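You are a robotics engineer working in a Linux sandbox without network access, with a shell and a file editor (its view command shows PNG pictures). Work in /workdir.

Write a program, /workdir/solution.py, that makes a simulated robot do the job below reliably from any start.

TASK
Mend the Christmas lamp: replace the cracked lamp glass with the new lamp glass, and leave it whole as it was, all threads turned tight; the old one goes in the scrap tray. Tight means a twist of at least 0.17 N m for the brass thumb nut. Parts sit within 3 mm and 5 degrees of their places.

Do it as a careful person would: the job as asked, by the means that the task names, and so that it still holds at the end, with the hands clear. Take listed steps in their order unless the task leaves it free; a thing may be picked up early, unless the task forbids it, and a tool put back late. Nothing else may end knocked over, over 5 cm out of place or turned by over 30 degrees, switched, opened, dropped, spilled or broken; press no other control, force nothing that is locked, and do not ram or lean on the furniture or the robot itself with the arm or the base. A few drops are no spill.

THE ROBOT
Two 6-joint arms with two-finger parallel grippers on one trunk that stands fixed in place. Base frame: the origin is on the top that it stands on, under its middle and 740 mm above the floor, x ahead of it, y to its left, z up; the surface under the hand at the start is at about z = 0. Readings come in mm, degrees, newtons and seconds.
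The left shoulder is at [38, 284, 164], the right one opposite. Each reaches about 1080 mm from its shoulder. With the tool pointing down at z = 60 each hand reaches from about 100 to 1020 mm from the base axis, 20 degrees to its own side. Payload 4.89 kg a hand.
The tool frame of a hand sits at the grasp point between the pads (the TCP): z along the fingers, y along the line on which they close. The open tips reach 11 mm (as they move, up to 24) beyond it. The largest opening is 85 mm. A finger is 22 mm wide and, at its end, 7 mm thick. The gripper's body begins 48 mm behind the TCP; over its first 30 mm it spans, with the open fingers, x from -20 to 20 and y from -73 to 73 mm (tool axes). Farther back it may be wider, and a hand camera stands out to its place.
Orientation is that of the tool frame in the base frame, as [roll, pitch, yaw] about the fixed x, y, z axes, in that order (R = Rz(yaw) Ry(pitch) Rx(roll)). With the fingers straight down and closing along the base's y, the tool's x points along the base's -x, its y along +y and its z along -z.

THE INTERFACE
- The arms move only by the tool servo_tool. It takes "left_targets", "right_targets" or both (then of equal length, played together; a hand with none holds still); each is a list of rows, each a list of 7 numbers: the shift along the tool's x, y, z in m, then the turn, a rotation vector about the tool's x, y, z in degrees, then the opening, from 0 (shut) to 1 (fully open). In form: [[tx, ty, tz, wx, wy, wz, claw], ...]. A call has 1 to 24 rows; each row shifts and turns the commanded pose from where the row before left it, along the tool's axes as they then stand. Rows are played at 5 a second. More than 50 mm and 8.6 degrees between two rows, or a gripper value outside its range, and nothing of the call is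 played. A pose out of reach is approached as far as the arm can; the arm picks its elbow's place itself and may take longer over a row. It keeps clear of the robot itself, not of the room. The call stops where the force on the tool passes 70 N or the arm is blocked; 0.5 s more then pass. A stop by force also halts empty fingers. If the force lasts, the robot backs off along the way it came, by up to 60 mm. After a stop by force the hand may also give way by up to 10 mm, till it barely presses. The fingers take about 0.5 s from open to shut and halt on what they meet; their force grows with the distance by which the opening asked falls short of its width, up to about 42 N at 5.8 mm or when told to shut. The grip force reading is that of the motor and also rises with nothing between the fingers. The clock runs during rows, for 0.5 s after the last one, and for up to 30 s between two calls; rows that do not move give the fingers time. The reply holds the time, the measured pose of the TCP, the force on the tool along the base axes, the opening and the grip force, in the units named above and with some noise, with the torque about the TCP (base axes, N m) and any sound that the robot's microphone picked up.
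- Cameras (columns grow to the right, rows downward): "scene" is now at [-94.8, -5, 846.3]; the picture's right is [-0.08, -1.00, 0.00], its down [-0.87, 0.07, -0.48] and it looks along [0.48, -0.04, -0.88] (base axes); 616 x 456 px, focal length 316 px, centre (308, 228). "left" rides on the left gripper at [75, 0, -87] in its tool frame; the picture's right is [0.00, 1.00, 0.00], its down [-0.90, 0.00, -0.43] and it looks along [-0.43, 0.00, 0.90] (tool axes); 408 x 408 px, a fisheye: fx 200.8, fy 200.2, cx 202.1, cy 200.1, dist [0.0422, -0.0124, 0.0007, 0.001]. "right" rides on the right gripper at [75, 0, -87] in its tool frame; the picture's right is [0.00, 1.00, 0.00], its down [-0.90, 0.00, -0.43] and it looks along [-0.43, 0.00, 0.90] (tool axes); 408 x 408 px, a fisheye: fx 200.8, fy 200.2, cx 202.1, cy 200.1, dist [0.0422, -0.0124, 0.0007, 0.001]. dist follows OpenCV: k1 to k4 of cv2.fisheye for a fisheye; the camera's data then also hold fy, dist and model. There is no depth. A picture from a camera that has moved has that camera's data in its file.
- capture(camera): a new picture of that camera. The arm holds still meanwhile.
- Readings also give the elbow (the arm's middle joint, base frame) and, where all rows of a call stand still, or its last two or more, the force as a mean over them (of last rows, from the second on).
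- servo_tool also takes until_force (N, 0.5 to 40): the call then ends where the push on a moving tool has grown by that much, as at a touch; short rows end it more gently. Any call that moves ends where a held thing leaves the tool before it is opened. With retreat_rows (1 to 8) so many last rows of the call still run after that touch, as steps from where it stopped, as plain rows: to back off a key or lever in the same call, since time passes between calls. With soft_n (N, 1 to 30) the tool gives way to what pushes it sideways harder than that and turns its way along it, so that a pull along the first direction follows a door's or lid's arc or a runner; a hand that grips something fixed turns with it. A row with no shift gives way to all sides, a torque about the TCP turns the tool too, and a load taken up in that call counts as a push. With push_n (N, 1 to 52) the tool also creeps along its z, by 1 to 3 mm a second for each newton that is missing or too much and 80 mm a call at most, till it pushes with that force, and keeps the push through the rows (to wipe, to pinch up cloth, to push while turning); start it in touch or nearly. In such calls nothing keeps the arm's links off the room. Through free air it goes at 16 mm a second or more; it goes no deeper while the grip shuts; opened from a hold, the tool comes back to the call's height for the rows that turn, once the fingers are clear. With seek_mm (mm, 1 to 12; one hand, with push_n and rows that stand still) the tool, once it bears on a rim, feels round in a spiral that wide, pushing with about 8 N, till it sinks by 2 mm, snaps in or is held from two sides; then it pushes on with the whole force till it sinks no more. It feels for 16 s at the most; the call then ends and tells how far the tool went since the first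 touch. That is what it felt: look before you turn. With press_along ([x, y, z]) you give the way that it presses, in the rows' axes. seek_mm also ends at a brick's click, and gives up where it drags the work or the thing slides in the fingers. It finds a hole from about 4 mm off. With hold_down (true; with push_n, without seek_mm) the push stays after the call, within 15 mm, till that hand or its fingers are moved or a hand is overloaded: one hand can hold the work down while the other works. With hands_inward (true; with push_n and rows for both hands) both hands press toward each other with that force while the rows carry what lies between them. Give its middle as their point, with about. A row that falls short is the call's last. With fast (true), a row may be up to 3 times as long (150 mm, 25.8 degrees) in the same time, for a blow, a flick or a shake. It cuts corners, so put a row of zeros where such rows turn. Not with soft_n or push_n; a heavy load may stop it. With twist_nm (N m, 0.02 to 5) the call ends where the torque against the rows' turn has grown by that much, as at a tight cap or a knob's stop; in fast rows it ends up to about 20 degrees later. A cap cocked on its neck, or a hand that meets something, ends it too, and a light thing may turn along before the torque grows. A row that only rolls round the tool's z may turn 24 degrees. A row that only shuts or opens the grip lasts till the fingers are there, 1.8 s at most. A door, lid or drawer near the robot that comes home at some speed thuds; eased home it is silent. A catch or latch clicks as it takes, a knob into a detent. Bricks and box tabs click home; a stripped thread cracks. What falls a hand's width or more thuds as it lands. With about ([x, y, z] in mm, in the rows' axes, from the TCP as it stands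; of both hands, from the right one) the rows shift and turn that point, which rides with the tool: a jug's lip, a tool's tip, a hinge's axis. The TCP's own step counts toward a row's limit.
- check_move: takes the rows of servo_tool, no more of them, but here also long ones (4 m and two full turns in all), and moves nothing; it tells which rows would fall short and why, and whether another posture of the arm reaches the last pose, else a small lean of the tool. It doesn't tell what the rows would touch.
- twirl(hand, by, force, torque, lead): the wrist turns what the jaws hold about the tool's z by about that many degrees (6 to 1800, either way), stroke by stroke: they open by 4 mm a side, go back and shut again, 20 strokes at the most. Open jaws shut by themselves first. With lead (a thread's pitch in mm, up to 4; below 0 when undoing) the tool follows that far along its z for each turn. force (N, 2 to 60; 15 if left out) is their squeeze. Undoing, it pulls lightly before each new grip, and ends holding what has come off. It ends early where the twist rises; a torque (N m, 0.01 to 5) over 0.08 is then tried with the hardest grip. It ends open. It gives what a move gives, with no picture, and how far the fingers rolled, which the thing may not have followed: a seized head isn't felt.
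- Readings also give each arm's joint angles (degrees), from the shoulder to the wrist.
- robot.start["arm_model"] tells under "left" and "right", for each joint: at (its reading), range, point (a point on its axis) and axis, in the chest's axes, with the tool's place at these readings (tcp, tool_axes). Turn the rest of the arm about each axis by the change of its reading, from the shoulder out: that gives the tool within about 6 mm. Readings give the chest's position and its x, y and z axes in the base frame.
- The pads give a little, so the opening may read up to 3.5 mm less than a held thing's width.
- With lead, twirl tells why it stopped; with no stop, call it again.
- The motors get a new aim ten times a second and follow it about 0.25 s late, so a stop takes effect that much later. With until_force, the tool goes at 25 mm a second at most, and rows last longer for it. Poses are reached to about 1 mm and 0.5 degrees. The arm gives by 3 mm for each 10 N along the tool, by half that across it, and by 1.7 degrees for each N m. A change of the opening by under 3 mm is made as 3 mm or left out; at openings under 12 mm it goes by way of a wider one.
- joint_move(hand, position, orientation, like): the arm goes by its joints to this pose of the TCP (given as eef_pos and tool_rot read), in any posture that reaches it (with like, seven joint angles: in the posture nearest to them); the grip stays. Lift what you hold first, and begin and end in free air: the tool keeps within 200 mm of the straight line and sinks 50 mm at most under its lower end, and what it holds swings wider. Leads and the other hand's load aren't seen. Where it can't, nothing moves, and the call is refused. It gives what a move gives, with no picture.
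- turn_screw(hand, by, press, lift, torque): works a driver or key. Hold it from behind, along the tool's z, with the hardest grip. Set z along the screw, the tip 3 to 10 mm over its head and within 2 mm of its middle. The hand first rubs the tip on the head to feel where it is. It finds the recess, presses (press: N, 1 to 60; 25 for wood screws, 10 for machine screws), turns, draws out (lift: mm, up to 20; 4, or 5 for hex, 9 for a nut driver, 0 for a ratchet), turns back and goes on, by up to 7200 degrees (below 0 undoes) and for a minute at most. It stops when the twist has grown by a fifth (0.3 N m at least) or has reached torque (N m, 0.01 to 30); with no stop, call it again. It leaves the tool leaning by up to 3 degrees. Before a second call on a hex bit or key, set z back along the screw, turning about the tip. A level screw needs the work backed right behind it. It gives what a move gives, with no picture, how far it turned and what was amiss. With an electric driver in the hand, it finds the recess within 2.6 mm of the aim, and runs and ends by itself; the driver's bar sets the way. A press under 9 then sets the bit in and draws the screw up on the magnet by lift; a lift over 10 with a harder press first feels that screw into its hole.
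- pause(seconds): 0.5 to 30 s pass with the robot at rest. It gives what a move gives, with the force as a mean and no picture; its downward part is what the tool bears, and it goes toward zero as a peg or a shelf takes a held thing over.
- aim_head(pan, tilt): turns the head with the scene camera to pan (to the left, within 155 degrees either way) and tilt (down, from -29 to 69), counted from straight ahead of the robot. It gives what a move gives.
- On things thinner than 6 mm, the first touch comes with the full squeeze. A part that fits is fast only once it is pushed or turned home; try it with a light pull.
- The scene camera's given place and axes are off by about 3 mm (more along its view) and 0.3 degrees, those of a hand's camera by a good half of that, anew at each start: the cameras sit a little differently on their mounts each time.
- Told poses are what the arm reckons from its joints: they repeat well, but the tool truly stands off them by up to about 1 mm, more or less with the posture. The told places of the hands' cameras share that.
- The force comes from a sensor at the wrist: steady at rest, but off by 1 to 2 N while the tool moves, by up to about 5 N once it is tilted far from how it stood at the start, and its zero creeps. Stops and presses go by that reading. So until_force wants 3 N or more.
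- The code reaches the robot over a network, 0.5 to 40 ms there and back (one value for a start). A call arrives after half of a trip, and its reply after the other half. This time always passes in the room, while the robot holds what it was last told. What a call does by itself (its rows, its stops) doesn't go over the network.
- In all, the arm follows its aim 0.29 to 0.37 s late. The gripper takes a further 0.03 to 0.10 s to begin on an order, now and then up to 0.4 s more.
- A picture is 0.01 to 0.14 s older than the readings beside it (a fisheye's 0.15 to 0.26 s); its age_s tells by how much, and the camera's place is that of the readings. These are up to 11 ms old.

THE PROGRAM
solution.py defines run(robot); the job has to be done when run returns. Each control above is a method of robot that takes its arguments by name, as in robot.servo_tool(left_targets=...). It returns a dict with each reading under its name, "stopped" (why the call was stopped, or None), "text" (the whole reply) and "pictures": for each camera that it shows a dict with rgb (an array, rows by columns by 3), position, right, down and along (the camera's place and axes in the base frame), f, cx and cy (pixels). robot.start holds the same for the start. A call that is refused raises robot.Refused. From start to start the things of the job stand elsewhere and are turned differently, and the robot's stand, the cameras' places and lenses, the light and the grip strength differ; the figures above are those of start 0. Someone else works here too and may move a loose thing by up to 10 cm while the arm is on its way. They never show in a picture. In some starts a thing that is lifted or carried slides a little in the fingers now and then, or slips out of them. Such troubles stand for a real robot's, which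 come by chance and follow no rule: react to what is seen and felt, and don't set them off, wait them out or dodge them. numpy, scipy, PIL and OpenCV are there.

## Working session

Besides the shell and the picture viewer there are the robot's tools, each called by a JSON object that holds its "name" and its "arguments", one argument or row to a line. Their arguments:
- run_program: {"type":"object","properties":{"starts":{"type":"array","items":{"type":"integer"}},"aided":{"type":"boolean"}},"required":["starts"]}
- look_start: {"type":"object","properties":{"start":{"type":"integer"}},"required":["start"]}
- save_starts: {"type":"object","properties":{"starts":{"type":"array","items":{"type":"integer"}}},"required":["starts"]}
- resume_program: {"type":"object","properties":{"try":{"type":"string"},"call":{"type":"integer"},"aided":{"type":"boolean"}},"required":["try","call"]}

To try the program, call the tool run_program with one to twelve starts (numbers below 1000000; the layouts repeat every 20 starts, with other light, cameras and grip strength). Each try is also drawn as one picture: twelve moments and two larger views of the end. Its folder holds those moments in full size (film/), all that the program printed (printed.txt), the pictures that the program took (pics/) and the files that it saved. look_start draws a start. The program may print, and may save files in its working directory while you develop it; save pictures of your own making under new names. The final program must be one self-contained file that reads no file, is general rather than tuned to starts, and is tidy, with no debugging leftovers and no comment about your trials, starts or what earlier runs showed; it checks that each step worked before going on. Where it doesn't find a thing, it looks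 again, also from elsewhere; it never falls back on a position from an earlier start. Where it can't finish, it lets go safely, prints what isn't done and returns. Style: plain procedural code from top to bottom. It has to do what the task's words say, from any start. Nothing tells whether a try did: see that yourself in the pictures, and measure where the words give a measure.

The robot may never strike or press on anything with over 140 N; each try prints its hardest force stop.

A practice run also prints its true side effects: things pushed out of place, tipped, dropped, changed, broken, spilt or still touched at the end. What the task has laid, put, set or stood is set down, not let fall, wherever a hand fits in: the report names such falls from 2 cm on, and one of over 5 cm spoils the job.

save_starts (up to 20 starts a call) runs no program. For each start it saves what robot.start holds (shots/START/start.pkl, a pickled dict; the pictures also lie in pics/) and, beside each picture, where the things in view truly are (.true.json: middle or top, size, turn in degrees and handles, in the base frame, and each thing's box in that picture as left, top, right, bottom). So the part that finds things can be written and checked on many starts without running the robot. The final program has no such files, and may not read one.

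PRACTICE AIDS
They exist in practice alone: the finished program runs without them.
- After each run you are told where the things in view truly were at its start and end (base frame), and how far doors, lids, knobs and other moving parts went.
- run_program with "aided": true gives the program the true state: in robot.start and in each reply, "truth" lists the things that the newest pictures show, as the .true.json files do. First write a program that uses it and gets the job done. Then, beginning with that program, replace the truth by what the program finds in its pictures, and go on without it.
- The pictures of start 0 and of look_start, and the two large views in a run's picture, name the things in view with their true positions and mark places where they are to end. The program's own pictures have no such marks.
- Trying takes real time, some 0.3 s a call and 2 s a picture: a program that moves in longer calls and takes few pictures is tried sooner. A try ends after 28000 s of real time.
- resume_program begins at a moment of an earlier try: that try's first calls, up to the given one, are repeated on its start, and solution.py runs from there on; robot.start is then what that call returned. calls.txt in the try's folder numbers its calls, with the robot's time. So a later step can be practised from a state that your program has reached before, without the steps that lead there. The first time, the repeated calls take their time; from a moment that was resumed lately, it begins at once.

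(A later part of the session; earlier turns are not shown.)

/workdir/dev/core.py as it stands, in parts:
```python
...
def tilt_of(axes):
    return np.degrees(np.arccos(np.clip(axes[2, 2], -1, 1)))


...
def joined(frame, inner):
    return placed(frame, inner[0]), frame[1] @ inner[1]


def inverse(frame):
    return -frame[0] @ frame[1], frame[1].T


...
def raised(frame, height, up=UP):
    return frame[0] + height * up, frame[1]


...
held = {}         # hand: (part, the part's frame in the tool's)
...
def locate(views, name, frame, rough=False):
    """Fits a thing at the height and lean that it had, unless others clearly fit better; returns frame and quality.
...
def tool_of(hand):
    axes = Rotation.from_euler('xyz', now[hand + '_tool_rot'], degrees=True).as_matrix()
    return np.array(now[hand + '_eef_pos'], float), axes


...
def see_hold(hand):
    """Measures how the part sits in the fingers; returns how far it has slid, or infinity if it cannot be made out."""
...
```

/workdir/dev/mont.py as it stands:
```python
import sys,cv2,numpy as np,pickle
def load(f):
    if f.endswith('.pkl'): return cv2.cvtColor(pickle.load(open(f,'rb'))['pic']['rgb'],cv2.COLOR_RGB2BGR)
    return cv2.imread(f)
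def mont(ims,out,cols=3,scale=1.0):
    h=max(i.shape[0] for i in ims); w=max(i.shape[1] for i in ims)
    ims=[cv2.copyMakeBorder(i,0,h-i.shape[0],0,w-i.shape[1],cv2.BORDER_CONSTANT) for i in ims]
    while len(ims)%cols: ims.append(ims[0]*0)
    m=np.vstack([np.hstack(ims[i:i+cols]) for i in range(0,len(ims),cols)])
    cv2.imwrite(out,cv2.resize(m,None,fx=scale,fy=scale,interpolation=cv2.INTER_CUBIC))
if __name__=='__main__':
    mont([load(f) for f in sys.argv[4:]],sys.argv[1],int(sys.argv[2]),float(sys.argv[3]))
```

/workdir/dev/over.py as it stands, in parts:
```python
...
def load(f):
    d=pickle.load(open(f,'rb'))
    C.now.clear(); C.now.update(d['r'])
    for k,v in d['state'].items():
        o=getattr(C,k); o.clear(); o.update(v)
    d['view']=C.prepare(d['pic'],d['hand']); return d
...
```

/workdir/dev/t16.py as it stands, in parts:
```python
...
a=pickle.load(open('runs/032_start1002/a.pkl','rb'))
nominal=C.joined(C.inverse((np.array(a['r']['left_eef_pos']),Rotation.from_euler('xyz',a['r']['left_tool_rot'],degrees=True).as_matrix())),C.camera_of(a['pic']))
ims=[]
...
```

```bash
cd /workdir && sed -n 420,800p solution.py
```

```text
            return frame, 0.0, change[6:]
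        miss = edge_misses(views, found, frame, change)
        slopes = np.array([(edge_misses(views, found, frame, change + 0.01 * np.eye(12)[k]) - miss) / 0.01
                           for k in free]).T
        step = np.zeros(len(free))
        for _ in range(6):
            trust = weights / (1 + ((miss + slopes @ step) / (0.25 * span)) ** 2)
            step = -np.linalg.solve(slopes.T @ (slopes * trust[:, None]) + np.diag(spread[free] ** -2.0),
                                    slopes.T @ (trust * miss) + change[free] / spread[free] ** 2)
        change[free] += step
    met = np.split((abs(miss + slopes @ step) < 1) & (weights > 0.2), np.cumsum([len(f[3]) for f in found])[:-1])
    return moved(frame, change), min(part.mean() for part in met), change[6:]


def locate(views, name, frame, rough=False):
    """Fits a thing at the height and lean that it had, unless others clearly fit better; returns frame and quality.

    A rough guess is first drawn to the outline of the thing's colour."""
    shape, tint, level = shape_of(name), kind_of(name)['tint'], [5, 5, 0, 0, 0, 5]
    found, quality, _ = fit(views, shape, frame, level)
    if name in SEATS and quality < 0.9:
        if rough:
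            outlines = [dict(view, layers=[cv2.morphologyEx(view[tint], cv2.MORPH_CLOSE, np.ones((5, 5)))])
                        for view in views]
            frame = fit(outlines, shape, frame, [8, 8, 8, 10, 10, 15], (14, 10, 7, 5, 4))[0]
        frame = fit(views, shape, frame, [5, 5, 3, 3, 3, 5])[0]
        loose, better, _ = fit(views, shape, above_ground(name, frame), level, (3, 2, 2))
        if better > quality + 0.1:
            return loose, better
    return found, quality


def identify(views, name, frame):
    """Locates a loose part; unless it fits well, tries the other ways in which it could lie there."""
    kind, ground = kind_of(name), foot_of(body_of(name, frame))
    fits = [locate(views, name, frame)]
    if fits[0][1] < 0.85:
        yaw = np.degrees(np.arctan2(frame[1][1, 0], frame[1][0, 0]))
        guesses = [raised(frame, height) for height in (0, 10, 20, -10, -20)]
        guesses += [joined((ground, rotation(z=yaw + turn)), lying(kind['shape'], tip))
                    for tip in kind['tips'] for turn in range(0, 180 if tip % 180 else 1, 30)]
        fits += [locate(views, name, above_ground(name, guess), rough=True) for guess in guesses]
    leaning = [min(abs(tilt_of(found[1]) - abs(tip)) for tip in kind['tips']) > 2.5 for found, _ in fits]
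    return fits[int(np.argmax([quality - 0.1 * leaning[k] - 0.04 * (k > 0) for k, (_, quality) in enumerate(fits)]))]


# ---------------------------------------------------------------- the arms

def tool_of(hand):
    axes = Rotation.from_euler('xyz', now[hand + '_tool_rot'], degrees=True).as_matrix()
    return np.array(now[hand + '_eef_pos'], float), axes


def pointing_down(point, yaw):
    return np.array(point, float), rotation(z=yaw) @ FINGERS_DOWN


def wrist_of(hand):
    """The wrist's angle, clockwise from above."""
    return SIDE[hand] * now[hand + '_joint angles'][6]


def from_base(hand, point):
    return point[:2] - robot.start['arm_model'][hand]['point'][0][:2]


def middle_yaw(hand, point):
    """The tool's yaw at a point with the wrist in the middle of its range."""
    x, y = from_base(hand, point)
    return np.degrees(np.arctan2(y, x) - SIDE[hand] * np.arcsin(min(133 / np.hypot(x, y), 1)))


def wrist_at(hand, tool):
    return wrapped(middle_yaw(hand, tool[0]) - yaw_of(tool[1]))


def holds(hand, name):
    return abs(now[hand + '_opening'] - kind_of(name)['width']) < 2.5


def forget_hold(hand, height):
    """Notes that the part in the hand now stands under it, at a height; returns its name."""
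    name, hold = held.pop(hand)
    frame = joined(tool_of(hand), hold)
    where[name] = np.array([*foot_of(body_of(name, frame))[:2], height]), rotation(z=yaw_of(frame[1]))
    return name


def servo(hand, rows, **options):
    """Plays rows of shifts and turns; returns why they were stopped, if they were."""
    rows = [[*(float(v) / 1000 for v in row[:3]), *map(float, row[3:]), claw[hand] / 85] for row in rows]
    for first in range(0, len(rows), 24):
        now.update(robot.servo_tool(**{hand + '_targets': rows[first:first + 24]}, **options))
        if hand in held and (LOST in str(now['stopped']) or not holds(hand, held[hand][0])):
            name = forget_hold(hand, BOARD_TOP)
            now.update(robot.pause(seconds=2))
            raise Dropped(name)
        if now['stopped']:
            break
    return now['stopped']


def grip(hand, opening):
    claw[hand] = opening
    servo(hand, np.zeros((2, 6)))


def move(hand, goal, step=40.0, **options):
    """Goes straight to a pose, turning the way that the wrist's range allows."""
    point, axes = tool_of(hand)
    yaws = [middle_yaw(hand, tool[0]) - wrist_at(hand, tool) for tool in ((point, axes), goal)]
    leans = [turn_of(FINGERS_DOWN @ rotation(z=-yaw) @ a) for yaw, a in zip(yaws, (axes, goal[1]))]
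    turn = abs(yaws[1] - yaws[0]) + np.linalg.norm(leans[1] - leans[0])
    count = int(max(np.linalg.norm(goal[0] - point) / step, turn / 8.2)) + 1
    rows = []
    for yaw, lean in zip(np.linspace(*yaws, count + 1)[1:], np.linspace(*leans, count + 1)[1:]):
        after = rotation(z=yaw) @ FINGERS_DOWN @ rotation(*lean)
        rows.append([*((goal[0] - point) @ axes / count), *turn_of(axes.T @ after)])
        axes = after
    return servo(hand, rows, **options)


def roll(hand, angle, sink=0.0, step=24.0, **options):
    """Turns the tool about its own axis, clockwise from above, after a row that gives the fingers time."""
    count = int(abs(angle) / step) + 1
    return servo(hand, [np.zeros(6)] + [[0, 0, sink / count, 0, 0, angle / count]] * count, **options)


def safe_height(hand):
    """The TCP's height from which the fingers, and what they hold, pass over everything."""
    tops = [body_of(name, where[name])[:, 2].max() for name in standing()]
    return max(tops, default=250) + 20 + (body_of(*held[hand])[:, 2].max() if hand in held else 25)


def travel(hand, goal):
    """Goes through free air to a pose, or over it if it lies low; leans only near the ends, clear of the arm's base."""
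    height, ends = safe_height(hand), []
    for point, axes in (tool_of(hand), goal):
        over, outward = np.array([*point[:2], max(point[2], height)]), from_base(hand, point)
        clear = over + np.r_[outward, 0] * max(250 / np.linalg.norm(outward) - 1, 0)
        ends.append([(over, axes), (clear, axes)] + [pointing_down(clear, yaw_of(axes))] * int(tilt_of(axes) < 165))
    for way in ends[0] + ends[1][::-1]:
        point, axes = tool_of(hand)
        stopped = (np.linalg.norm(way[0] - point) > 3 or angle_between(way[1], axes) > 2) and move(hand, way)
        if stopped and (LOST not in stopped or move(hand, way)):
            raise Unfinished('the %s arm was stopped on its way: %s' % (hand, now['stopped']))


def feel_to(hand, goal):
    """Goes slowly to a pose; returns whether it got there without touching anything."""
    return not move(hand, goal, 20, until_force=8) and np.linalg.norm(tool_of(hand)[0] - goal[0]) < 5


def approach(hand, goal):
    travel(hand, goal)
    return feel_to(hand, goal)


def beside(hand, goal, up):
    """How far the TCP is from the line that leads down to a pose."""
    return np.linalg.norm(np.cross(tool_of(hand)[0] - goal[0], up))


def come_over(hand, goal, gap, up=UP):
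    """Closes in exactly over a pose, if nothing is in the way; small corrections take only along with a longer step."""
    for height in (10, 5, 0, 4, 0, 4, 0):
        if not feel_to(hand, raised(goal, gap + height, up)):
            return False
        if height == 0 and beside(hand, goal, up) < 0.4:
            break
    return True


def lower(hand, goal, beyond, step, force=4, up=UP):
    """Goes down by feel to the height of a pose, or so far beyond it; returns how far over the pose it ended."""
    point, axes = tool_of(hand)
    depth = (point - goal[0]) @ up + beyond
    count = int(depth / step) + 1
    servo(hand, [[*(-depth * up @ axes / count), 0, 0, 0]] * count, until_force=force)
    return (tool_of(hand)[0] - goal[0]) @ up


def rise(hand, height, step=40.0, **options):
    return move(hand, raised(tool_of(hand), height), step, **options)


def park(hand):
    travel(hand, pointing_down([560, -480 * SIDE[hand], 350], 0))


def distance_to(name, points):
    local = placed(inverse(where[name]), points)
    return min(np.max([outside(s, local), local[:, 2] - s['high'], s['low'] - local[:, 2]], axis=0).min()
               for s in shape_of(name))


def clearance(points, but=()):
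    """How near some points come to the leaflet and to the things that stand about."""
    leaflet = 0.9 * (8 + 0.5 * points[:, 2] - behind(points)).min()
    return min([leaflet] + [distance_to(name, points) for name in standing(but)])


def hand_points(opening):
    """Points on the fingers, the wrist and the camera, in the tool's frame."""
    wrist = [np.c_[42 * RAYS[::4], np.full(12, z)] for z in (-78, -130, -180)]
    camera = [(x, y, -68) for x in (50, 75, 98) for y in (-22, 0, 22)]
    boxes = gripper_boxes(opening)
    corners_and_middles = np.unique((boxes[:, :, None] + boxes[:, None]).reshape(-1, 3) / 2, axis=0)
    return np.vstack([corners_and_middles, *wrist, camera])


def arm_clearance(hand, tool):
    """How near the last three joints come to the things, the board, the trunk, the other arm and the end of reach."""
    wrist = placed(tool, [0, 0, -242])
    across = rotation(z=middle_yaw(hand, wrist))[:, 1]
    link = np.cross(across, tool[1][:, 2])
    corner = wrist + 100 * link / np.linalg.norm(link)
    joints = np.array([wrist, corner, corner - SIDE[hand] * 127 * across])
    to_other_arm = min(min(300 - SIDE[hand] * point[1], np.linalg.norm(from_base(OTHER[hand], point)) - 270)
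                       for point in (tool[0], *joints))
    room = min(clearance(joints), joints[:, 2].min() - BOARD_TOP, wrist[0] - 100, to_other_arm)
    return min(room - 58, 770 - np.linalg.norm(from_base(hand, joints[2])))


def turning_cost(hand, tool):
    """Grows with the way that the wrist has to turn; a pose near the end of its range is all but ruled out."""
    wrist, limit = wrist_at(hand, tool), np.interp(tilt_of(tool[1]), [120, 175], [100, 162])
    return 0.01 * abs(wrist - wrist_of(hand)) + 99 * (abs(wrist) > limit)


def best_pose(hand, choices, points, but=(), enough=14):
    """Of some poses of the tool, each with a cost, the one that is cheap and leaves room round some of its points."""
    choices = [(tool, cost + turning_cost(hand, tool)) for tool, cost in choices]
    best, choice = -np.inf, None
    for tool, cost in sorted(choices, key=lambda c: c[1]):
        if enough - cost < best:
            break
        room = min(clearance(placed(tool, points), but), arm_clearance(hand, tool), enough)
        merit = room + 6 * min(room - 3, 0) - cost
        if merit > best:
            best, choice = merit, tool
    return choice


def righting(kind, slant):
    """The hand's lean that brings a part, held so far aslant, nearest to upright, and the tilt that then remains."""
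    slant = wrapped(slant - np.mean(LEANS), kind['flip']) + np.mean(LEANS)
    return np.clip(slant, *LEANS), slant - np.clip(slant, *LEANS)


def grasp_pose(hand, name, failed=()):
    """A part is taken along its axis, or aslant where it has tipped or something is in the way.

    The roof is taken along its length, so that the camera sees both its ends; round parts any way round."""
    kind, frame = kind_of(name), where[name]
    fingers = gripper_boxes(kind['width'])[:2].reshape(-1, 3)
    floor, choices = foot_of(body_of(name, frame))[2], []
    for slant in [0] if on_seat(name) else range(-kind['slant'], kind['slant'] + 1, 5):
        for spin in range(90, 450, 15 if slant else kind['period'] or 15):
            axes = frame[1] @ rotation(z=spin) @ FINGERS_DOWN @ rotation(y=slant)
            if axes[2, 2] < -0.8 and axes[2, 0] > -0.35 and abs(axes[2, 1]) < 0.4:
                depth = tip_length(kind['width']) - 7 if slant else kind['grasp'] - kind['core']
                tool = placed(frame, [0, 0, kind['core']]) - depth * axes[:, 2], axes
                tool = raised(tool, max(floor + 1.5 - placed(tool, fingers)[:, 2].min(), 0), -axes[:, 2])
                cost = 14 * bool(slant) + 0.4 * abs(righting(kind, slant)[1])
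                cost += 10 * (1 + axes[2, 2]) + 40 * abs(axes[2, 1])
                cost += 6 * sum(angle_between(axes, other) < 20 for other in failed)
                choices.append((tool, cost))
    if not choices:
        raise Unfinished('the %s lies so that it cannot be gripped' % name)
    swept = np.vstack([hand_points(kind['wide']) - back * UP for back in (0, 30)])
    return best_pose(hand, choices, swept, [name])


def release_pose(hand, place, but=()):
    """The pose of the tool that brings the part in the hand to a place; the roof best the way round that it was."""
    name, hold = held[hand]
    period = kind_of(name)['period']
    choices = [(joined(nudged(place, [0, 0, 0, 0, 0, yaw]), inverse(hold)), 50 * bool(period and yaw))
               for yaw in range(0, 360, period or 15)]
    return best_pose(hand, choices, hand_points(kind_of(name)['wide']), but)


def aside_pose(hand, failed):
    """A pose that sets the part on a free place of the board: nearly upright, or on its side if it would topple."""
    name, hold = held[hand]
    kind, body, choices = kind_of(name), body_of(name, hold), []
    lean, tilt = righting(kind, np.degrees(np.arctan2(hold[1][0, 2], -hold[1][2, 2])))
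    if abs(tilt) > kind['topple']:
        lean += tilt - 90 * np.sign(tilt)
    places = placed(where['board'], square(290, 20))
    for yaw in yaw_of(where['lamp'][1]) + np.arange(0, 360, 30):
        axes = rotation(z=yaw) @ FINGERS_DOWN @ rotation(y=lean)
        foot = foot_of(body @ axes.T)
        margins = -off_board(places[:, None] + body[::2] @ axes.T - foot).max(1)
        costs = 0.1 * np.linalg.norm((places - where['lamp'][0])[:, :2] - kind['aside'], axis=1)
        costs += np.maximum(25 - margins, 0)
        costs += sum(30 * (np.linalg.norm(places - foot - point, axis=1) < 90) for point in failed)
        choices += [((place - foot, axes), cost) for place, cost in zip(places[margins > 5], costs[margins > 5])]
    return best_pose(hand, choices, np.vstack([body, hand_points(kind['wide'])]), enough=35)


# ---------------------------------------------------------------- finding things

def look(hand):
    """A view from a hand that has come to rest; pictures are a little older than the readings."""
    servo(hand, np.zeros((1, 6)))
    return prepare(robot.capture(camera=hand)['pictures'][hand], hand)


def look_down_on(hand, point, yaw, extra=0):
    """A view from straight above a point, without what the hand holds."""
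    tool = pointing_down([*point[:2], safe_height(hand) + extra], yaw)
    tool = placed(tool, [-75, 0, 0]), tool[1]
    travel(hand, raised(tool, max(2 * behind(tool[0]) + 90 - tool[0][2], 0)))
    view = look(hand)
    if hand in held:
        name, hold = held[hand]
        view = masked(view, bodies_of(shape_of(name), joined(tool_of(hand), hold)))
    return view


def ground_near(point, reach, step):
    """Places near a point, on the board or the table, but not behind the board: the leaflet pictures the parts."""
    points = np.array([*point[:2], 0]) + square(reach, step)
    off = off_board(points)
    return (points + np.outer(off < 0, BOARD_TOP * UP))[(behind(points) < 0) & (off < 200)]


def on_seat(name):
    point, axes = where[name]
    return np.linalg.norm((point - seat_of(name)[0]) * [1, 1, 0.2]) < 4 and tilt_of(axes) < 10


def without_doubles(view, name):
    """The view without what could be taken for a part: the other one of its kind and, for a nut, the roof's knob."""
    doubles = {other: kind_of(other)['shape'] for other in SEATS if other != name and kind_of(other) is kind_of(name)}
    doubles.update({'roof': ROOF[2:]} if kind_of(name) is KINDS['nut'] else {})
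    return masked(view, [body for other, shape in doubles.items()
                         for body in bodies_of(shape, seat_of(other) if other in fitted else where[other])])


def rating(view, name, frame, quality):
    """How sure it is that a view shows a thing at a frame; above zero will do. No part can lie within another thing."""
    colour = share(view, kind_of(name)['tint'], placed(frame, kind_of(name)['on']))
    if name in SEATS and apart(frame, seat_of(name)) > 4:
        body, others = body_of(name, frame), [name, 'tray']
        if clearance(body.mean(0, keepdims=True), others) < 0 or clearance(body, others) < -7:
            return -1
    return min(quality - (0.65 if tilt_of(frame[1]) > 30 else 0.55), quality + colour - 1.1, 4 * (colour - 0.25))


def guesses_for(view, name, reach, tips):
    """Where the colours suggest a thing: within reach of its last place, between the other things, or on the lamp."""
    kind = kind_of(name)
    others = [body for other in standing([name, 'tray']) for body in bodies_of(shape_of(other), where[other])]
    between, ground = masked(view, others) if name in SEATS else view, ground_near(where[name][0], reach, kind['step'])
    frames = [frame for tip in tips for frame in scan(between, kind, ground, tip)]
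    for height in (22, 112) if name in SEATS and apart(where[name], where['lamp']) < 110 else ():
        frames += scan(view, kind, placed(where['lamp'], square(70, kind['step']) + height * UP))
    return [frame for k, frame in enumerate(frames) if all(np.linalg.norm(frame[0] - f[0]) > 20 for f in frames[:k])]


def spot(view, name, reach, tipped=True):
    """Looks for a thing at its last place, or else about it, and notes where it is; returns whether it was found."""
    view, last = without_doubles(view, name), where[name]
    guesses = [last]
    if name in SEATS and apart(last, seat_of(name)) < 60:
        guesses += [raised(seat_of(name), lift) for lift in (0, 6, 14)]
    for rough in (False, True):
        guesses = guesses_for(view, name, reach, kind_of(name)['tips'] if tipped else [0]) if rough else guesses
        fits = [(identify if rough and tipped and name in SEATS else locate)([view], name, guess) for guess in guesses]
        ratings = [rating(view, name, *found) - 0.0002 * apart(found[0], last) for found in fits]
        if max(ratings, default=-1) > 0:
            frame = fits[int(np.argmax(ratings))][0]
            turned_round = kind_of(name)['period'] == 180 and frame[1][:, 0] @ last[1][:, 0] < 0
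            where[name] = nudged(frame, [0, 0, 0, 0, 0, 180 * turned_round])
            return True
    return False
```

```bash
cd /workdir && sed -n 800,1200p solution.py
```

```text
def spot_others(view, name):
    """Keeps track of the loose things round a part, for they may have been moved."""
    for other in standing([name, 'lamp']):
        spot(view, other, 110, tipped=False)


def find(hand, name, yaw):
    """Finds a thing from above, or else from higher up, other sides and other places; returns the view of it."""
    place = where[name][0]
    outlooks = [(place, 0, 0, 130), (place, 90, 0, 130)]
    outlooks += [(place + rotation(z=turn) @ [-80, 0, 0], turn - yaw, 30, 200) for turn in (0, 90, -90, 180)]
    outlooks += [(placed(where['board'], [x, 0, 0]), turn - yaw, 100, 700)
                 for x in (0, -250, 250) for turn in (0, 120, -120)]
    for point, turn, extra, reach in outlooks:
        last, middle = where[name], middle_yaw(hand, point)
        view = look_down_on(hand, point, middle + np.clip(wrapped(yaw + turn - middle), -150, 150), extra)
        if spot(view, name, reach):
            if apart(where[name], last) > 25 or extra:
                view = look_down_on(hand, foot_of(body_of(name, where[name])), yaw)
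                if not spot(view, name, 40):
                    where[name] = last
                    continue
            return view
    raise Unfinished('the %s cannot be found' % name)


def survey():
    """Finds the board and what stands on it, roughly, with the head's camera."""
    picture = robot.start['pictures']['scene']
    for tilt in (60, 68, 50, None):
        for name in ('board', 'lamp', 'tray', 'new glass'):
            if name not in where and (name == 'board' or 'board' in where):
                step = kind_of(name)['step']
                points = (np.array([350, 0, BOARD_TOP]) + square(220, step) if name == 'board'
                          else ground_near(where['board'][0], 360, step))
                frames = scan(prepare(picture), kind_of(name), points)
                where.update({name: frames[0]} if frames else {})
        if len(where) == 4:
            break
        if tilt is None:
            raise Unfinished('the lamp, the tray and the new glass cannot all be found')
        park('right')
        park('left')
        now.update(robot.aim_head(pan=0, tilt=tilt))
        now.update(robot.pause(seconds=0.5))
        picture = robot.capture(camera='scene')['pictures']['scene']
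    fitted.update(('first nut', 'second nut', 'roof', 'cracked glass'))


def calibrate(hand):
    """Learns how a hand's camera sits from views of the whole lamp from four sides."""
    for _ in range(3):
        first = -90 * SIDE[hand] + wrapped(yaw_of(where['lamp'][1]), 90)
        views = [find(hand, 'lamp', first)]
        for turn, extra in ((90, 0), (180, 40), (270, 0)):
            point, yaw = where['lamp'][0], first + turn * SIDE[hand]
            if extra:
                views.append(look_down_on(hand, point, yaw, extra))
            else:
                travel(hand, pointing_down([*point[:2], safe_height(hand)], yaw))
                views.append(look(hand))
        shape = shape_of('lamp', edged=('first nut', 'second nut', 'roof'))
        frame, quality, shift = fit(views, shape, where['lamp'], [5, 5, 0, 0, 0, 3, 2, 2, 2, 0.25, 0.25, 0.25])
        if quality > 0.6:
            where['lamp'], mount[hand] = frame, nudged(mount[hand], shift)
            where['board'] = locate(views, 'board', where['board'])[0]
            return
    raise Unfinished('the lamp does not look as it should')


def see_hold(hand):
    """Measures how the part sits in the fingers; returns how far it has slid, or infinity if it cannot be made out."""
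    name, hold = held[hand]
    view, tool = look(hand), tool_of(hand)
    frame, quality = locate([view], name, joined(tool, hold))
    if quality < 0.55:
        return np.inf
    held[hand] = name, joined(inverse(tool), frame)
    return np.linalg.norm(held[hand][1][0] - hold[0])


# ---------------------------------------------------------------- taking and setting down

def aslant(hand):
    return tilt_of(held[hand][1][1]) < 173


def hand_for(name, hand):
    """The same hand, unless a part lies well over on the other one's side."""
    far = name not in fitted and SIDE[hand] * (where[name][0] - where['lamp'][0])[1] > 120
    return OTHER[hand] if far else hand


def grip_part(hand, name, tool, above):
    """Closes in on a part, looks at it once more and grips it; returns whether the fingers have it."""
    kind, expected, up = kind_of(name), where[name], -tool[1][:, 2]
    if not (approach(hand, raised(tool, 75, up)) and feel_to(hand, raised(tool, 35, up))):
        return False
    views = [without_doubles(view, name) for view in (above, look(hand))]
    frame, quality = (locate if name in fitted else identify)(views, name, expected)
    if quality < 0.55:
        return False
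    where[name] = frame
    if angle_between(frame[1], expected[1]) > 8 or np.linalg.norm(frame[0] - expected[0]) > 10:
        return False
    tool = joined(frame, joined(inverse(expected), tool))
    if not come_over(hand, tool, 15, up) or lower(hand, tool, 0, 4, 6, up) > 2:
        return False
    grip(hand, kind['tight'])
    if holds(hand, name):
        held[hand] = name, joined(inverse(tool_of(hand)), frame)
        if aslant(hand) or see_hold(hand) < 3:
            fitted.discard(name)
            return True
        del held[hand]
    grip(hand, kind['wide'])
    return False


def take(name, waiting):
    """Finds a part and takes it up; returns the hand that has it.

    A loose part that leaves the hand no room is laid aside first, unless it is itself waiting for room."""
    kind, hand, tried = kind_of(name), 'right', []
    for _ in range(8):
        hand = hand_for(name, hand)
        park(OTHER[hand])
        claw[hand] = kind['wide']
        if name in fitted:
            above = find(hand, 'lamp', yaw_of(where['lamp'][1]) - 90)
            where[name] = seat_of(name)
        else:
            above = find(hand, name, yaw_of(grasp_pose(hand, name)[1]))
        if hand != hand_for(name, hand):
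            continue
        spot_others(above, name)
        tool = grasp_pose(hand, name, tried)
        crowding = [other for other in standing([name, 'lamp', 'tray', *waiting])
                    if distance_to(other, placed(tool, hand_points(kind['wide']))) < 0]
        if crowding:
            transfer(crowding[0], put_aside, [name, *waiting])
            continue
        tried.append(tool[1])
        gripped = grip_part(hand, name, tool, above)
        if gripped and kind['thread'] and on_seat(name):
            unscrew(hand)
        move(hand, raised(tool_of(hand), 40, -tool[1][:, 2]), 10)
        if gripped:
            return hand
    raise Unfinished('the %s cannot be gripped' % name)


def let_go(hand, name):
    grip(hand, kind_of(name)['wide'])
    rise(hand, 35)


def set_down(hand, tool, height):
    """Sets the part down at a pose of the tool, unless it meets something too early; returns whether it did."""
    if not approach(hand, raised(tool, 22)):
        return False
    unsure = aslant(hand) or see_hold(hand) > 1
    if lower(hand, tool, 10, 2) > (14 if unsure else 5):
        return False
    let_go(hand, forget_hold(hand, height))
    return True


def put_aside(hand):
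    """Sets the part down on a free place of the board; returns whether it stands there upright."""
    name, upright, failed = held[hand][0], not aslant(hand), []
    for _ in range(5):
        tool = aside_pose(hand, failed)
        spot_others(look_down_on(hand, tool[0], yaw_of(tool[1])), name)
        tool = aside_pose(hand, failed)
        if set_down(hand, tool, BOARD_TOP):
            return upright
        failed.append(tool[0])
    raise Unfinished('the %s cannot be set down' % name)


def in_tray(name):
    body = placed(inverse(where['tray']), body_of(name, where[name]))
    return outside(TRAY[0], body).max() < 0 and body[:, 2].min() < 10


def put_in_tray(hand):
    name = held[hand][0]
    find(hand, 'tray', yaw_of(tool_of(hand)[1]))
    floor = raised(where['tray'], 4)
    if not set_down(hand, release_pose(hand, floor, ['tray']), floor[0][2]):
        return False
    find(hand, name, yaw_of(tool_of(hand)[1]))
    return in_tray(name)


def seating_pose(hand, place, yaw):
    """The upright pose of the tool, or the leaning one for a part held aslant, that brings the part to a place."""
    name, hold = held[hand]
    if kind_of(name)['period']:
        yaw += wrapped(yaw_of(joined(place, inverse(hold))[1]) - yaw, kind_of(name)['period'])
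    axes = pointing_down(place[0], yaw)[1]
    if tilt_of(hold[1]) < 178:
        axes = Rotation.align_vectors([UP], [axes @ hold[1][:, 2]])[0].as_matrix() @ axes
    return place[0] - axes @ hold[0], axes


def sits(view, name):
    """Whether a view shows a part on its seat."""
    seat = seat_of(name)
    frame, quality = locate([view], name, seat)
    return quality > 0.55 and np.linalg.norm(frame[0] - seat[0]) < 3 and tilt_of(frame[1]) < 4


def put_on_lamp(hand):
    """Brings the part onto its seat, trying round about where it does not go down at once; returns whether it sits."""
    name = held[hand][0]
    kind = kind_of(name)
    yaw = yaw_of(release_pose(hand, seat_of(name))[1])
    find(hand, 'lamp', yaw)
    place = raised(seat_of(name), kind['thread'])
    arrived = approach(hand, raised(seating_pose(hand, place, yaw), kind['gap'] + 10))
    for dx, dy, turn in TRIES if arrived else ():
        if see_hold(hand) > kind['slide']:
            put_aside(hand)
            return False
        tool = seating_pose(hand, nudged(place, [dx, dy, 0, 0, 0, turn]), yaw)
        if come_over(hand, tool, kind['gap']) and lower(hand, tool, 3, 1.2) < 2:
            break
        rise(hand, kind['gap'])
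    else:
        put_aside(hand)
        return False
    forget_hold(hand, place[0][2])
    fast = not kind['thread'] or screw_tight(hand, name)
    let_go(hand, name)
    if fast and sits(look(hand), name):
        fitted.add(name)
    return name in fitted


def transfer(name, put, waiting=()):
    """Takes a part and puts it somewhere; takes it anew whenever it slips out or did not get there."""
    for _ in range(12):
        try:
            if not held:
                hand = take(name, waiting)
            if aslant(hand):
                put_aside(hand)
            elif put(hand):
                return
        except Dropped:
            print('The %s slipped out of the fingers; taking it again.' % name)
    raise Unfinished('the %s cannot be put in its place' % name)


# ---------------------------------------------------------------- the nuts

WRIST_END = 165
NUT_FREE, NUT_LIGHT = 33, 21    # openings: just clear of a nut, and holding it lightly


def twist_of(hand):
    return now[hand + '_wrist_torque'][2]


def wind_back(hand, wrist, height):
    """Turns the open fingers round the nut to a wrist angle, and brings them to a height."""
    claw[hand] = NUT_FREE
    roll(hand, wrist - wrist_of(hand), np.clip(tool_of(hand)[0][2] - height, -1.5, 1.5))


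def unscrew(hand):
    """Turns the nut in the fingers off its post, and lifts it clear."""
    name, _ = held.pop(hand)
    nut = kind_of(name)
    home = seat_of(name)[0][2] + nut['grasp']
    turned = 360 * (where[name][0][2] - seat_of(name)[0][2])
    for stroke in range(12):
        wind_back(hand, WRIST_END, home + min(turned / 360, nut['thread']))
        start = wrist_of(hand)
        if stroke == 0:
            grip(hand, 0)
            roll(hand, -30, step=5)
        claw[hand] = NUT_LIGHT
        angle = wrist_of(hand) + WRIST_END
        roll(hand, -angle, -angle / 360)
        if not holds(hand, name):
            raise Dropped(name)
        turned += start - wrist_of(hand)
        if turned > 360 * nut['thread'] + 90:
            where[name] = raised(seat_of(name), nut['thread'])
            grip(hand, nut['tight'])
            held[hand] = name, ((tool_of(hand)[0][2] - where[name][0][2]) * UP, FINGERS_DOWN)
            if not rise(hand, 7, 1, until_force=6):
                return
            del held[hand]
    raise Unfinished('the %s does not come off' % name)


def screw_tight(hand, name):
    """Runs a nut down its thread and tightens it by the wrist's torque; returns whether it is tight."""
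    home = seat_of(name)[0][2] + KINDS['nut']['grasp']
    turned = 0.0
    for _ in range(11):
        claw[hand] = NUT_LIGHT
        start = wrist_of(hand)
        quick = np.clip(360 * KINDS['nut']['thread'] - 80 - turned, 0, WRIST_END - start)
        snug = quick > 5 and roll(hand, quick, quick / 360, twist_nm=0.12)
        rest = WRIST_END - wrist_of(hand)
        if not snug and rest > 20:
            snug = roll(hand, rest, rest / 360, step=6, twist_nm=0.1)
        if not holds(hand, name):
            break
        turned += wrist_of(hand) - start
        height = home + max(KINDS['nut']['thread'] - turned / 360, 0)
        if snug:
            wind_back(hand, min(wrist_of(hand), 90) - 10, height)
            slack = twist_of(hand)
            grip(hand, 0)
            twists = []
            while len(twists) < 16 and not (len(twists) > 1 and min(twists[-2:]) > TIGHT - 0.03 and twists[-1] > TIGHT):
                servo(hand, [[0, 0, 0, 0, 0, 2.5]])
                twists.append(twist_of(hand) - slack)
            if twists[-1] > TIGHT:
                return True
        wind_back(hand, -WRIST_END, height)
    return False


# ---------------------------------------------------------------- the job

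STEPS = [('first nut', put_aside, 'unscrew the first nut'),
         ('second nut', put_aside, 'unscrew the second nut'),
         ('roof', put_aside, 'lift the roof off'),
         ('cracked glass', put_in_tray, 'put the cracked glass in the tray'),
         ('new glass', put_on_lamp, 'put the new glass in'),
         ('roof', put_on_lamp, 'put the roof back'),
         ('first nut', put_on_lamp, 'screw the first nut tight'),
         ('second nut', put_on_lamp, 'screw the second nut tight')]


def inspect(hand):
    """Looks the finished work over."""
    park(OTHER[hand])
    views = [find(hand, 'lamp', yaw) for yaw in (0, 90)]
    for name in ('first nut', 'second nut'):
        if not any(sits(view, name) for view in views):
            raise Unfinished('the %s is not seen on its seat' % name)
    for name in ('tray', 'cracked glass'):
        find(hand, name, 0)
    if not in_tray('cracked glass'):
        transfer('cracked glass', put_in_tray)


def free_hand(hand):
    """Sets down the part in a hand: on a free place, or failing that on whatever is under it."""
    try:
        put_aside(hand)
    except Unfinished:
        lower(hand, where['board'], BOARD_TOP, 4)
        let_go(hand, forget_hold(hand, BOARD_TOP))


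def stand_back(hand):
    """Takes a hand out of the way, empty."""
    try:
        if hand in held:
            free_hand(hand)
        grip(hand, min(now[hand + '_opening'] + 14, 85))
        park(hand)
    except (Unfinished, Dropped, robot.Refused) as trouble:
        print('The %s hand stays where it is: %s.' % (hand, trouble))


def run(the_robot):
    global robot
    robot, to_do = the_robot, list(STEPS)
    now.update(robot.start)
    for hand in SIDE:
        claw[hand] = 85
        mount[hand] = joined(inverse(tool_of(hand)), camera_of(robot.start['pictures'][hand]))
    try:
        survey()
        for hand in ('left', 'right'):
            park(OTHER[hand])
            calibrate(hand)
        while to_do:
            transfer(*to_do[0][:2])
            to_do.pop(0)
        inspect('right')
        print('The lamp is mended.')
    except (Unfinished, robot.Refused) as trouble:
        print('Stopped: %s.' % trouble)
        for *_, step in to_do:
            print('Not done: %s.' % step)
    for hand in SIDE:
        stand_back(hand)
```

```bash
cd /workdir && python - <<'E'
import re
s=open('dev/t16.py').read()
s=s.replace("(np.array(a['r']['left_eef_pos']),Rotation.from_euler('xyz',a['r']['left_tool_rot'],degrees=True).as_matrix())","(np.array([265.7,31.6,127.8]),Rotation.from_euler('xyz',[-179.5,1.8,104.9],degrees=True).as_matrix())")
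open('dev/t16.py','w').write(s)
E
python dev/t16.py; cat dev/over.py; cat runs/030_start1002/pics/000_left.json; ls runs/030_start1002/pics | grep png | tr '\n' ' '
```

```text
left {'left': ('new glass', (array([-0.48, -0.02, 81.5 ]), array([[-0.71,  0.71, -0.  ],
       [ 0.71,  0.71, -0.  ],
       [-0.  , -0.  , -1.  ]])))}
231
    [279.65 179.91  90.79]
    [ 0.  -0.1 81.5] t0.1 q0.85 | free [ 0.5 -0.2 81.4] t0.3 q0.86
    [ 0.5 -0.2 81.5] t0.3 q0.86 | free [ 0.5 -0.2 81.5] t0.3 q0.88
    [-0.7 -0.3 81.1] t1.2 q0.61 | free [-0.7 -0.1 85.8] t1.2 q0.59
    [-1.3  0.1 81.2] t1.1 q0.66 | free [-0.9  0.1 86.6] t1.1 q0.55
241
    [265.29  29.67 135.4 ]
    [ 1.4 -0.  84.7] t2.0 q0.66 | free [ 1.4  0.  84.7] t2.0 q0.64
    [ 0.5 -0.1 87.7] t0.3 q0.90 | free [ 0.5 -0.1 87.7] t0.3 q0.89
    [ 0.4 -0.1 87.8] t0.2 q0.89 | free [ 0.4 -0.1 87.8] t0.2 q0.89
    [ 0.4 -0.1 87.8] t0.3 q0.90 | free [ 0.4 -0.1 87.8] t0.3 q0.89
251
    [264.86  31.5  131.79]
    [ 1.7 -0.  84.3] t2.0 q0.65 | free [ 1.7 -0.1 84.3] t2.0 q0.65
    [ 1.1 -0.1 85.5] t0.1 q0.62 | free [ 0.  -0.3 83.2] t1.3 q0.67
    [ 0.6 -0.2 87.7] t0.4 q0.87 | free [ 0.6 -0.2 87.7] t0.4 q0.87
    [ 0.6 -0.2 87.7] t0.4 q0.87 | free [ 0.6 -0.2 87.7] t0.4 q0.87
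260
    [265.36  32.38 131.89]
    [ 1.7  0.2 84.5] t2.2 q0.66 | free [ 1.7  0.2 84.5] t2.2 q0.66
    [ 1.  -0.1 85.4] t0.1 q0.64 | free [-0.3 -0.1 83.4] t1.4 q0.72
    [ 0.6 -0.  87.7] t0.4 q0.87 | free [ 0.6 -0.  87.7] t0.4 q0.87
    [ 0.6 -0.  87.7] t0.4 q0.87 | free [ 0.6 -0.  87.7] t0.4 q0.86
307
    [265.35  32.55 135.5 ]
    [ 0.9  0.  81.4] t0.1 q0.46 | free [ 1.9  0.2 84.3] t1.6 q0.49
    [ 2.4 -0.  85.3] t0.1 q0.66 | free [ 3.1  0.4 88.4] t3.5 q0.67
    [ 1.5  0.1 86.7] t0.2 q0.68 | free [ 1.5  0.1 86.7] t0.2 q0.68
    [ 2.2  0.1 91.3] t1.6 q0.84 | free [ 2.2  0.2 91.3] t1.6 q0.83
377
    [266.38  28.31 135.07]
    [ 2.9  0.1 81.4] t0.1 q0.39 | free [ 2.9  0.2 81.9] t1.8 q0.46
    [ 1.7  0.1 85.4] t0.1 q0.59 | free [ 3.4  0.2 87.3] t1.6 q0.71
    [ 4.5  0.  91.3] t3.4 q0.86 | free [ 4.5  0.  91.3] t3.4 q0.86
    [ 4.5  0.  91.3] t3.4 q0.86 | free [ 4.6  0.  91.3] t3.4 q0.86
"""overlay helper: loads core with the state saved in a pkl"""
import sys,glob,pickle,cv2,numpy as np
sys.path.insert(0,'dev')
from mont import mont
import importlib.util
spec=importlib.util.spec_from_file_location('core','dev/core.py'); C=importlib.util.module_from_spec(spec); spec.loader.exec_module(C)
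np.set_printoptions(precision=2,suppress=True,linewidth=200)
def load(f):
    d=pickle.load(open(f,'rb'))
    C.now.clear(); C.now.update(d['r'])
    for k,v in d['state'].items():
        o=getattr(C,k); o.clear(); o.update(v)
    d['view']=C.prepare(d['pic'],d['hand']); return d
def crop(d,centre,half,scale,shapes=(),label=''):
    v=d['view']; c=C.project(v,np.array(centre,float)); x0,y0=np.clip((c-half).astype(int),0,408-2*half)
    im=cv2.cvtColor(d['pic']['rgb'],cv2.COLOR_RGB2BGR)[y0:y0+2*half,x0:x0+2*half]
    im=cv2.resize(im,None,fx=scale,fy=scale,interpolation=cv2.INTER_CUBIC)
    for shape,frame,col in shapes:
        pts,_=C.contour(shape,C.placed(C.inverse(frame),v['frame'][0]))
        px=C.project(v,C.placed(frame,pts)); ok=C.sample(v['clear'],px)>0.9
        for p in px[ok]: cv2.circle(im,tuple(((p-[x0,y0]+0.5)*scale-0.5).round().astype(int).tolist()),1,col,-1)
    cv2.putText(im,label,(3,14),0,.5,(255,0,255),1)
    return im
def tag(f): return f.split('start')[-1][:-4]
{"position": [409.6, 284.5, 427.3], "right": [0.0006, 1.0, 0.0001], "down": [0.9038, -0.0005, 0.428], "along": [0.428, -0.0002, -0.9038], "f": 200.8, "cx": 202.1, "cy": 200.1, "fy": 200.2, "dist": [0.0422, -0.0124, 0.0007, 0.001], "model": "fisheye", "age_s": 0.248}000_left.png 000_right.png 000_scene.png 005_left.png 009_left.png 012_left.png 016_left.png 021_right.png 025_right.png 029_right.png 032_right.png 036_right.png 042_right.png 050_right.png 081_right.png 086_right.png 094_right.png 100_right.png 108_right.png 135_right.png 140_right.png 148_right.png 153_right.png 165_right.png 170_right.png 174_right.png 182_right.png 187_right.png 195_right.png 200_right.png 205_right.png 212_right.png 217_left.png 222_left.png 231_left.png 237_left.png 241_left.png 251_left.png 260_left.png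 272_left.png 279_left.png 286_left.png 298_left.png 307_left.png 314_left.png 326_left.png 337_left.png 349_left.png 356_left.png 365_left.png 377_left.png 387_left.png 393_right.png 398_right.png 407_right.png 412_right.png 417_right.png 429_right.png 432_right.png 437_right.png 449_right.png 454_right.png 458_right.png 465_right.png 472_right.png 508_right.png 512_right.png 517_right.png 526_right.png 532_right.png 536_right.png 540_right.png 544_right.png 551_right.png 556_right.png 566_right.png 571_right.png 575_right.png 608_right.png 612_right.png 615_right.png 618_right.png 620_right.png 
```

View /tmp/m.png

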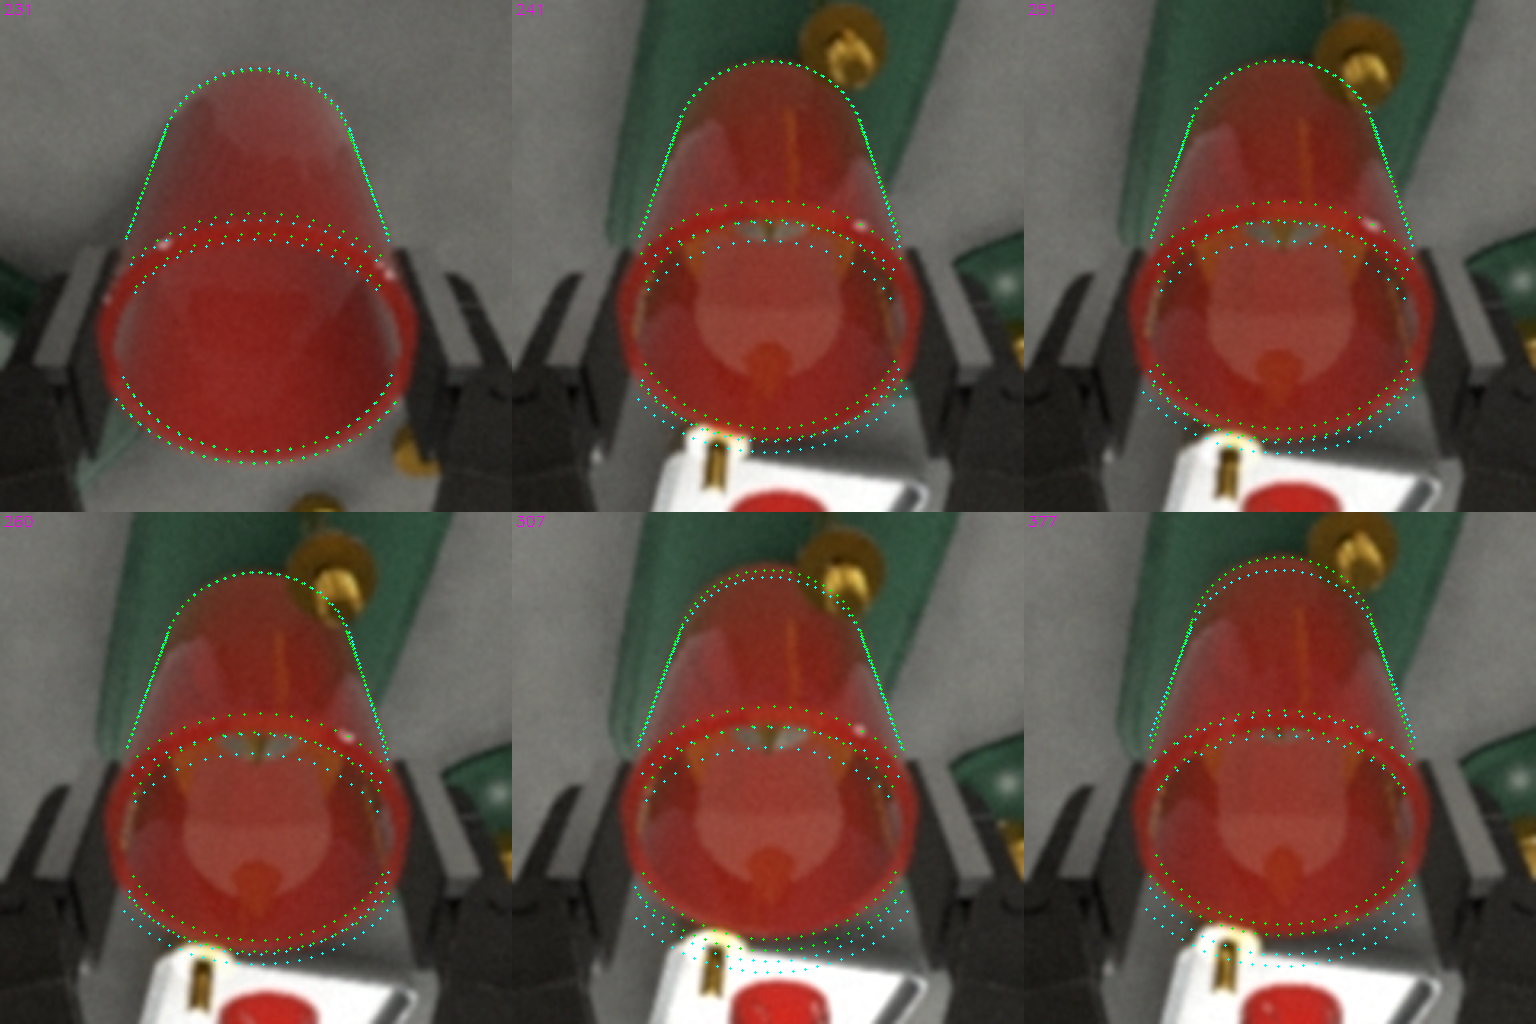

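```bash
cd /workdir && cat dev/shim.py && ls runs/*/*see_hold.pkl | wc -l && ls runs/*/*see_hold.pkl | cut -d/ -f2 | cut -d_ -f1 | sort | uniq -c | tr '\n' ' '; nproc
```

```text
# ================= development logging =================
import pickle as _pk, sys as _sys, time as _time
_log = open('log.txt', 'w'); _n = [0]; _depth = [0]; _truth = [[]]
np.set_printoptions(precision=1, suppress=True, linewidth=200)
def _say(*a): print('%5.0f' % now.get('clock', 0), '  ' * _depth[0], *a, file=_log, flush=True)
_NAMES = {'new glass': 'new lamp glass', 'cracked glass': 'cracked lamp glass', 'roof': 'lamp roof', 'lamp': 'lamp foot', 'tray': 'scrap tray', 'first nut': 'brass thumb nut', 'second nut': 'brass thumb nut'}
def _err(name, frame):
    ts = [t for t in _truth[0] if t['name'] == _NAMES.get(name) and 'centre' in t]
    if not ts: return ''
    t = min(ts, key=lambda t: np.linalg.norm(np.array(t['centre'][:2]) - frame[0][:2]))
    h = t['size'][2] / 2; c = frame[0] + h * frame[1][:, 2]
    return 'err %s yaw %.1f ttilt %s' % (c - t['centre'], wrapped(yaw_of(frame[1]) - t['yaw'], kind_of(name)['period']) if kind_of(name)['period'] else 0, t['tilt'])
class _Spy:
    def __init__(s, r): s.r = r; s.start = r.start; s.Refused = r.Refused
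    def __getattr__(s, k):
        f = getattr(s.r, k)
        def g(**kw):
            r = f(**kw)
            if k == 'capture':
                h = kw['camera']; _truth[0] = r.get('truth') or []
                fr = _sys._getframe(1); st = []
                while fr and len(st) < 12:
                    if fr.f_code.co_name not in ('g', 'w', 'look', 'look_down_on'): st.append(fr.f_code.co_name)
                    fr = fr.f_back
                _pk.dump({'pic': dict(r['pictures'][h]), 'truth': _truth[0], 'hand': h, 'r': {a: b for a, b in now.items() if a not in ('pictures', 'truth', 'arm_model')},
                          'state': dict(mount=mount, where=where, fitted=fitted, held=held, claw=claw)}, open('%03d_%s_%s.pkl' % (_n[0], st[1], st[0]), 'wb'))
                _say('pic %03d' % _n[0], h); _n[0] += 1
            else:
                x = [l for l in r['text'].split('\n') if l and not l.startswith(('left_', 'right_', 'chest', 'head', 'clock', 'truth')) and 'as much as was asked' not in l and 'torque grew' not in l and 'joints allow' not in l and 'stops so far' not in l]
                if x: _say('TEXT', x, r['left_eef_pos'], r['right_eef_pos'])
            return r
        return g
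def _wrap(fn, show=None, enter=False):
    f = globals()[fn]
    def w(*a, **k):
        if enter: _say('>', fn, *[x for x in a if isinstance(x, str)]); _depth[0] += 1
        try: r = f(*a, **k)
        except Exception as e:
            if enter: _say('!', fn, repr(e))
            raise
        finally:
            if enter: _depth[0] -= 1
        if show:
            s = show(r, *a, **k)
            if s: _say(fn, s)
        return r
    globals()[fn] = w
_q = []
_wrap('fit', lambda r, *a, **k: _q.append(round(float(r[1]), 2)))
def _qs():
    s = list(_q); _q.clear(); return s if len(s) < 9 or _sys._getframe(1).f_code.co_names.count('len') else '(%d)' % len(s)
_wrap('spot', lambda r, view, name, *a, **k: '%s %s %s yaw %.1f tilt %.1f q%s %s' % (name, r, where[name][0], yaw_of(where[name][1]), tilt_of(where[name][1]), _qs(), _err(name, where[name])))
_wrap('identify', lambda r, views, name, frame: '%s %s moved %s tilt %.1f q %.2f n%d %s' % (name, r[0][0], r[0][0] - frame[0], tilt_of(r[0][1]), r[1], len(_qs()), _err(name, r[0])))
_wrap('sits', lambda r, view, name: '%s %s' % (name, r))
_wrap('grasp_pose', lambda r, hand, name, *a: '%s yaw %.0f lean %.0f %s room %.0f' % (r[0], yaw_of(r[1]), 180 - tilt_of(r[1]), r[1][2], clearance(placed(r, hand_points(kind_of(name)['wide'])), [name])) if a else None)
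_wrap('aside_pose', lambda r, hand, f: '%s yaw %.0f lean %.0f arm %.0f hand %.0f' % (r[0], yaw_of(r[1]), 180 - tilt_of(r[1]), arm_clearance(hand, r), clearance(placed(r, hand_points(40)))))
_wrap('locate', lambda r, views, name, frame, *a, **k: '%s %s moved %s yaw %.1f tilt %.1f q%s %s' % (name, r[0][0], r[0][0] - frame[0], wrapped(yaw_of(r[0][1]) - yaw_of(frame[1])), tilt_of(r[0][1]), _qs(), _err(name, r[0])) if _sys._getframe(2).f_code.co_name not in ('spot', 'see_hold', 'identify', '<listcomp>') else None)
_wrap('see_hold', lambda r, hand: '%.2f hold %s tilt %.1f q%s %s' % (r, held[hand][1][0], tilt_of(held[hand][1][1]), _qs(), _err(held[hand][0], joined(tool_of(hand), held[hand][1]))))
_wrap('lower', lambda r, hand, goal, *a, **k: 'over %.1f off %s at %s F %s T %s' % (r, (tool_of(hand)[0] - goal[0])[:2], tool_of(hand)[0], now[hand + '_force'], now[hand + '_wrist_torque']))
_wrap('calibrate', lambda r, hand: 'mount %s lamp %s q%s %s' % (mount[hand][0], where['lamp'][0], _qs(), _err('lamp', where['lamp'])), True)
_wrap('twist_of', lambda r, hand: '%.2f' % r)
_wrap('wind_back', lambda r, hand, *a: '%s F %s' % (tool_of(hand)[0], now[hand + '_force']))
for _f in ('take', 'put_aside', 'put_in_tray', 'put_on_lamp', 'unscrew', 'screw_tight', 'transfer', 'survey'): _wrap(_f, None, True)
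_run = run
def run(r):
    _run(_Spy(r)); _say('END cpu %.0f' % _time.process_time())
_wrap('feel_to', lambda r, hand, goal: None if r else 'STOP %s left %s at %s F %s T %s' % ((now['stopped'] or 'short')[:28], goal[0] - tool_of(hand)[0], tool_of(hand)[0], now[hand + '_force'], now[hand + '_wrist_torque']))
def _restore(r, f):
    global robot
    d = _pk.load(open(f, 'rb'))
    robot = _Spy(r); robot.start = dict(r.start, arm_model={'left': {'point': [[60, 420, 0]]}, 'right': {'point': [[60, -420, 0]]}})
    now.update(d['r'])
    for k, v in d['state'].items(): globals()[k].update(v)
1126
      8 012      68 013     140 014      20 015      99 016     154 019       1 020     153 021       2 025     208 026       2 027     195 028       2 029      74 031 2
```

```bash
cd /workdir && cat > dev/t17.py <<'E'
import sys,time; sys.path.insert(0,'dev')
from over import *
fs=[f for r in ('019','021','026','028','031') for f in sorted(glob.glob('runs/%s_*/*see_hold.pkl'%r))]
out=[]; t0=time.process_time()
for f in fs:
    try: d=load(f)
    except Exception as e: print('skip',f,e); continue
    hand=d['hand']; name,hold=C.held[hand]; tool=C.tool_of(hand)
    fits=[C.locate([d['view']],name,C.joined(tool,C.raised(hold,s))) for s in (0,4,8,12)]
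    hs=[C.joined(C.inverse(tool),fr) for fr,_ in fits]
    out.append((f,name,hold[0],[h[0] for h in hs],[180-C.tilt_of(h[1]) for h in hs],[q for _,q in fits]))
pickle.dump(out,open('/tmp/t17.pkl','wb'))
print(len(out),(time.process_time()-t0)/len(out))
E
timeout 570 python dev/t17.py
```

```text
784 0.07466238154846938
```

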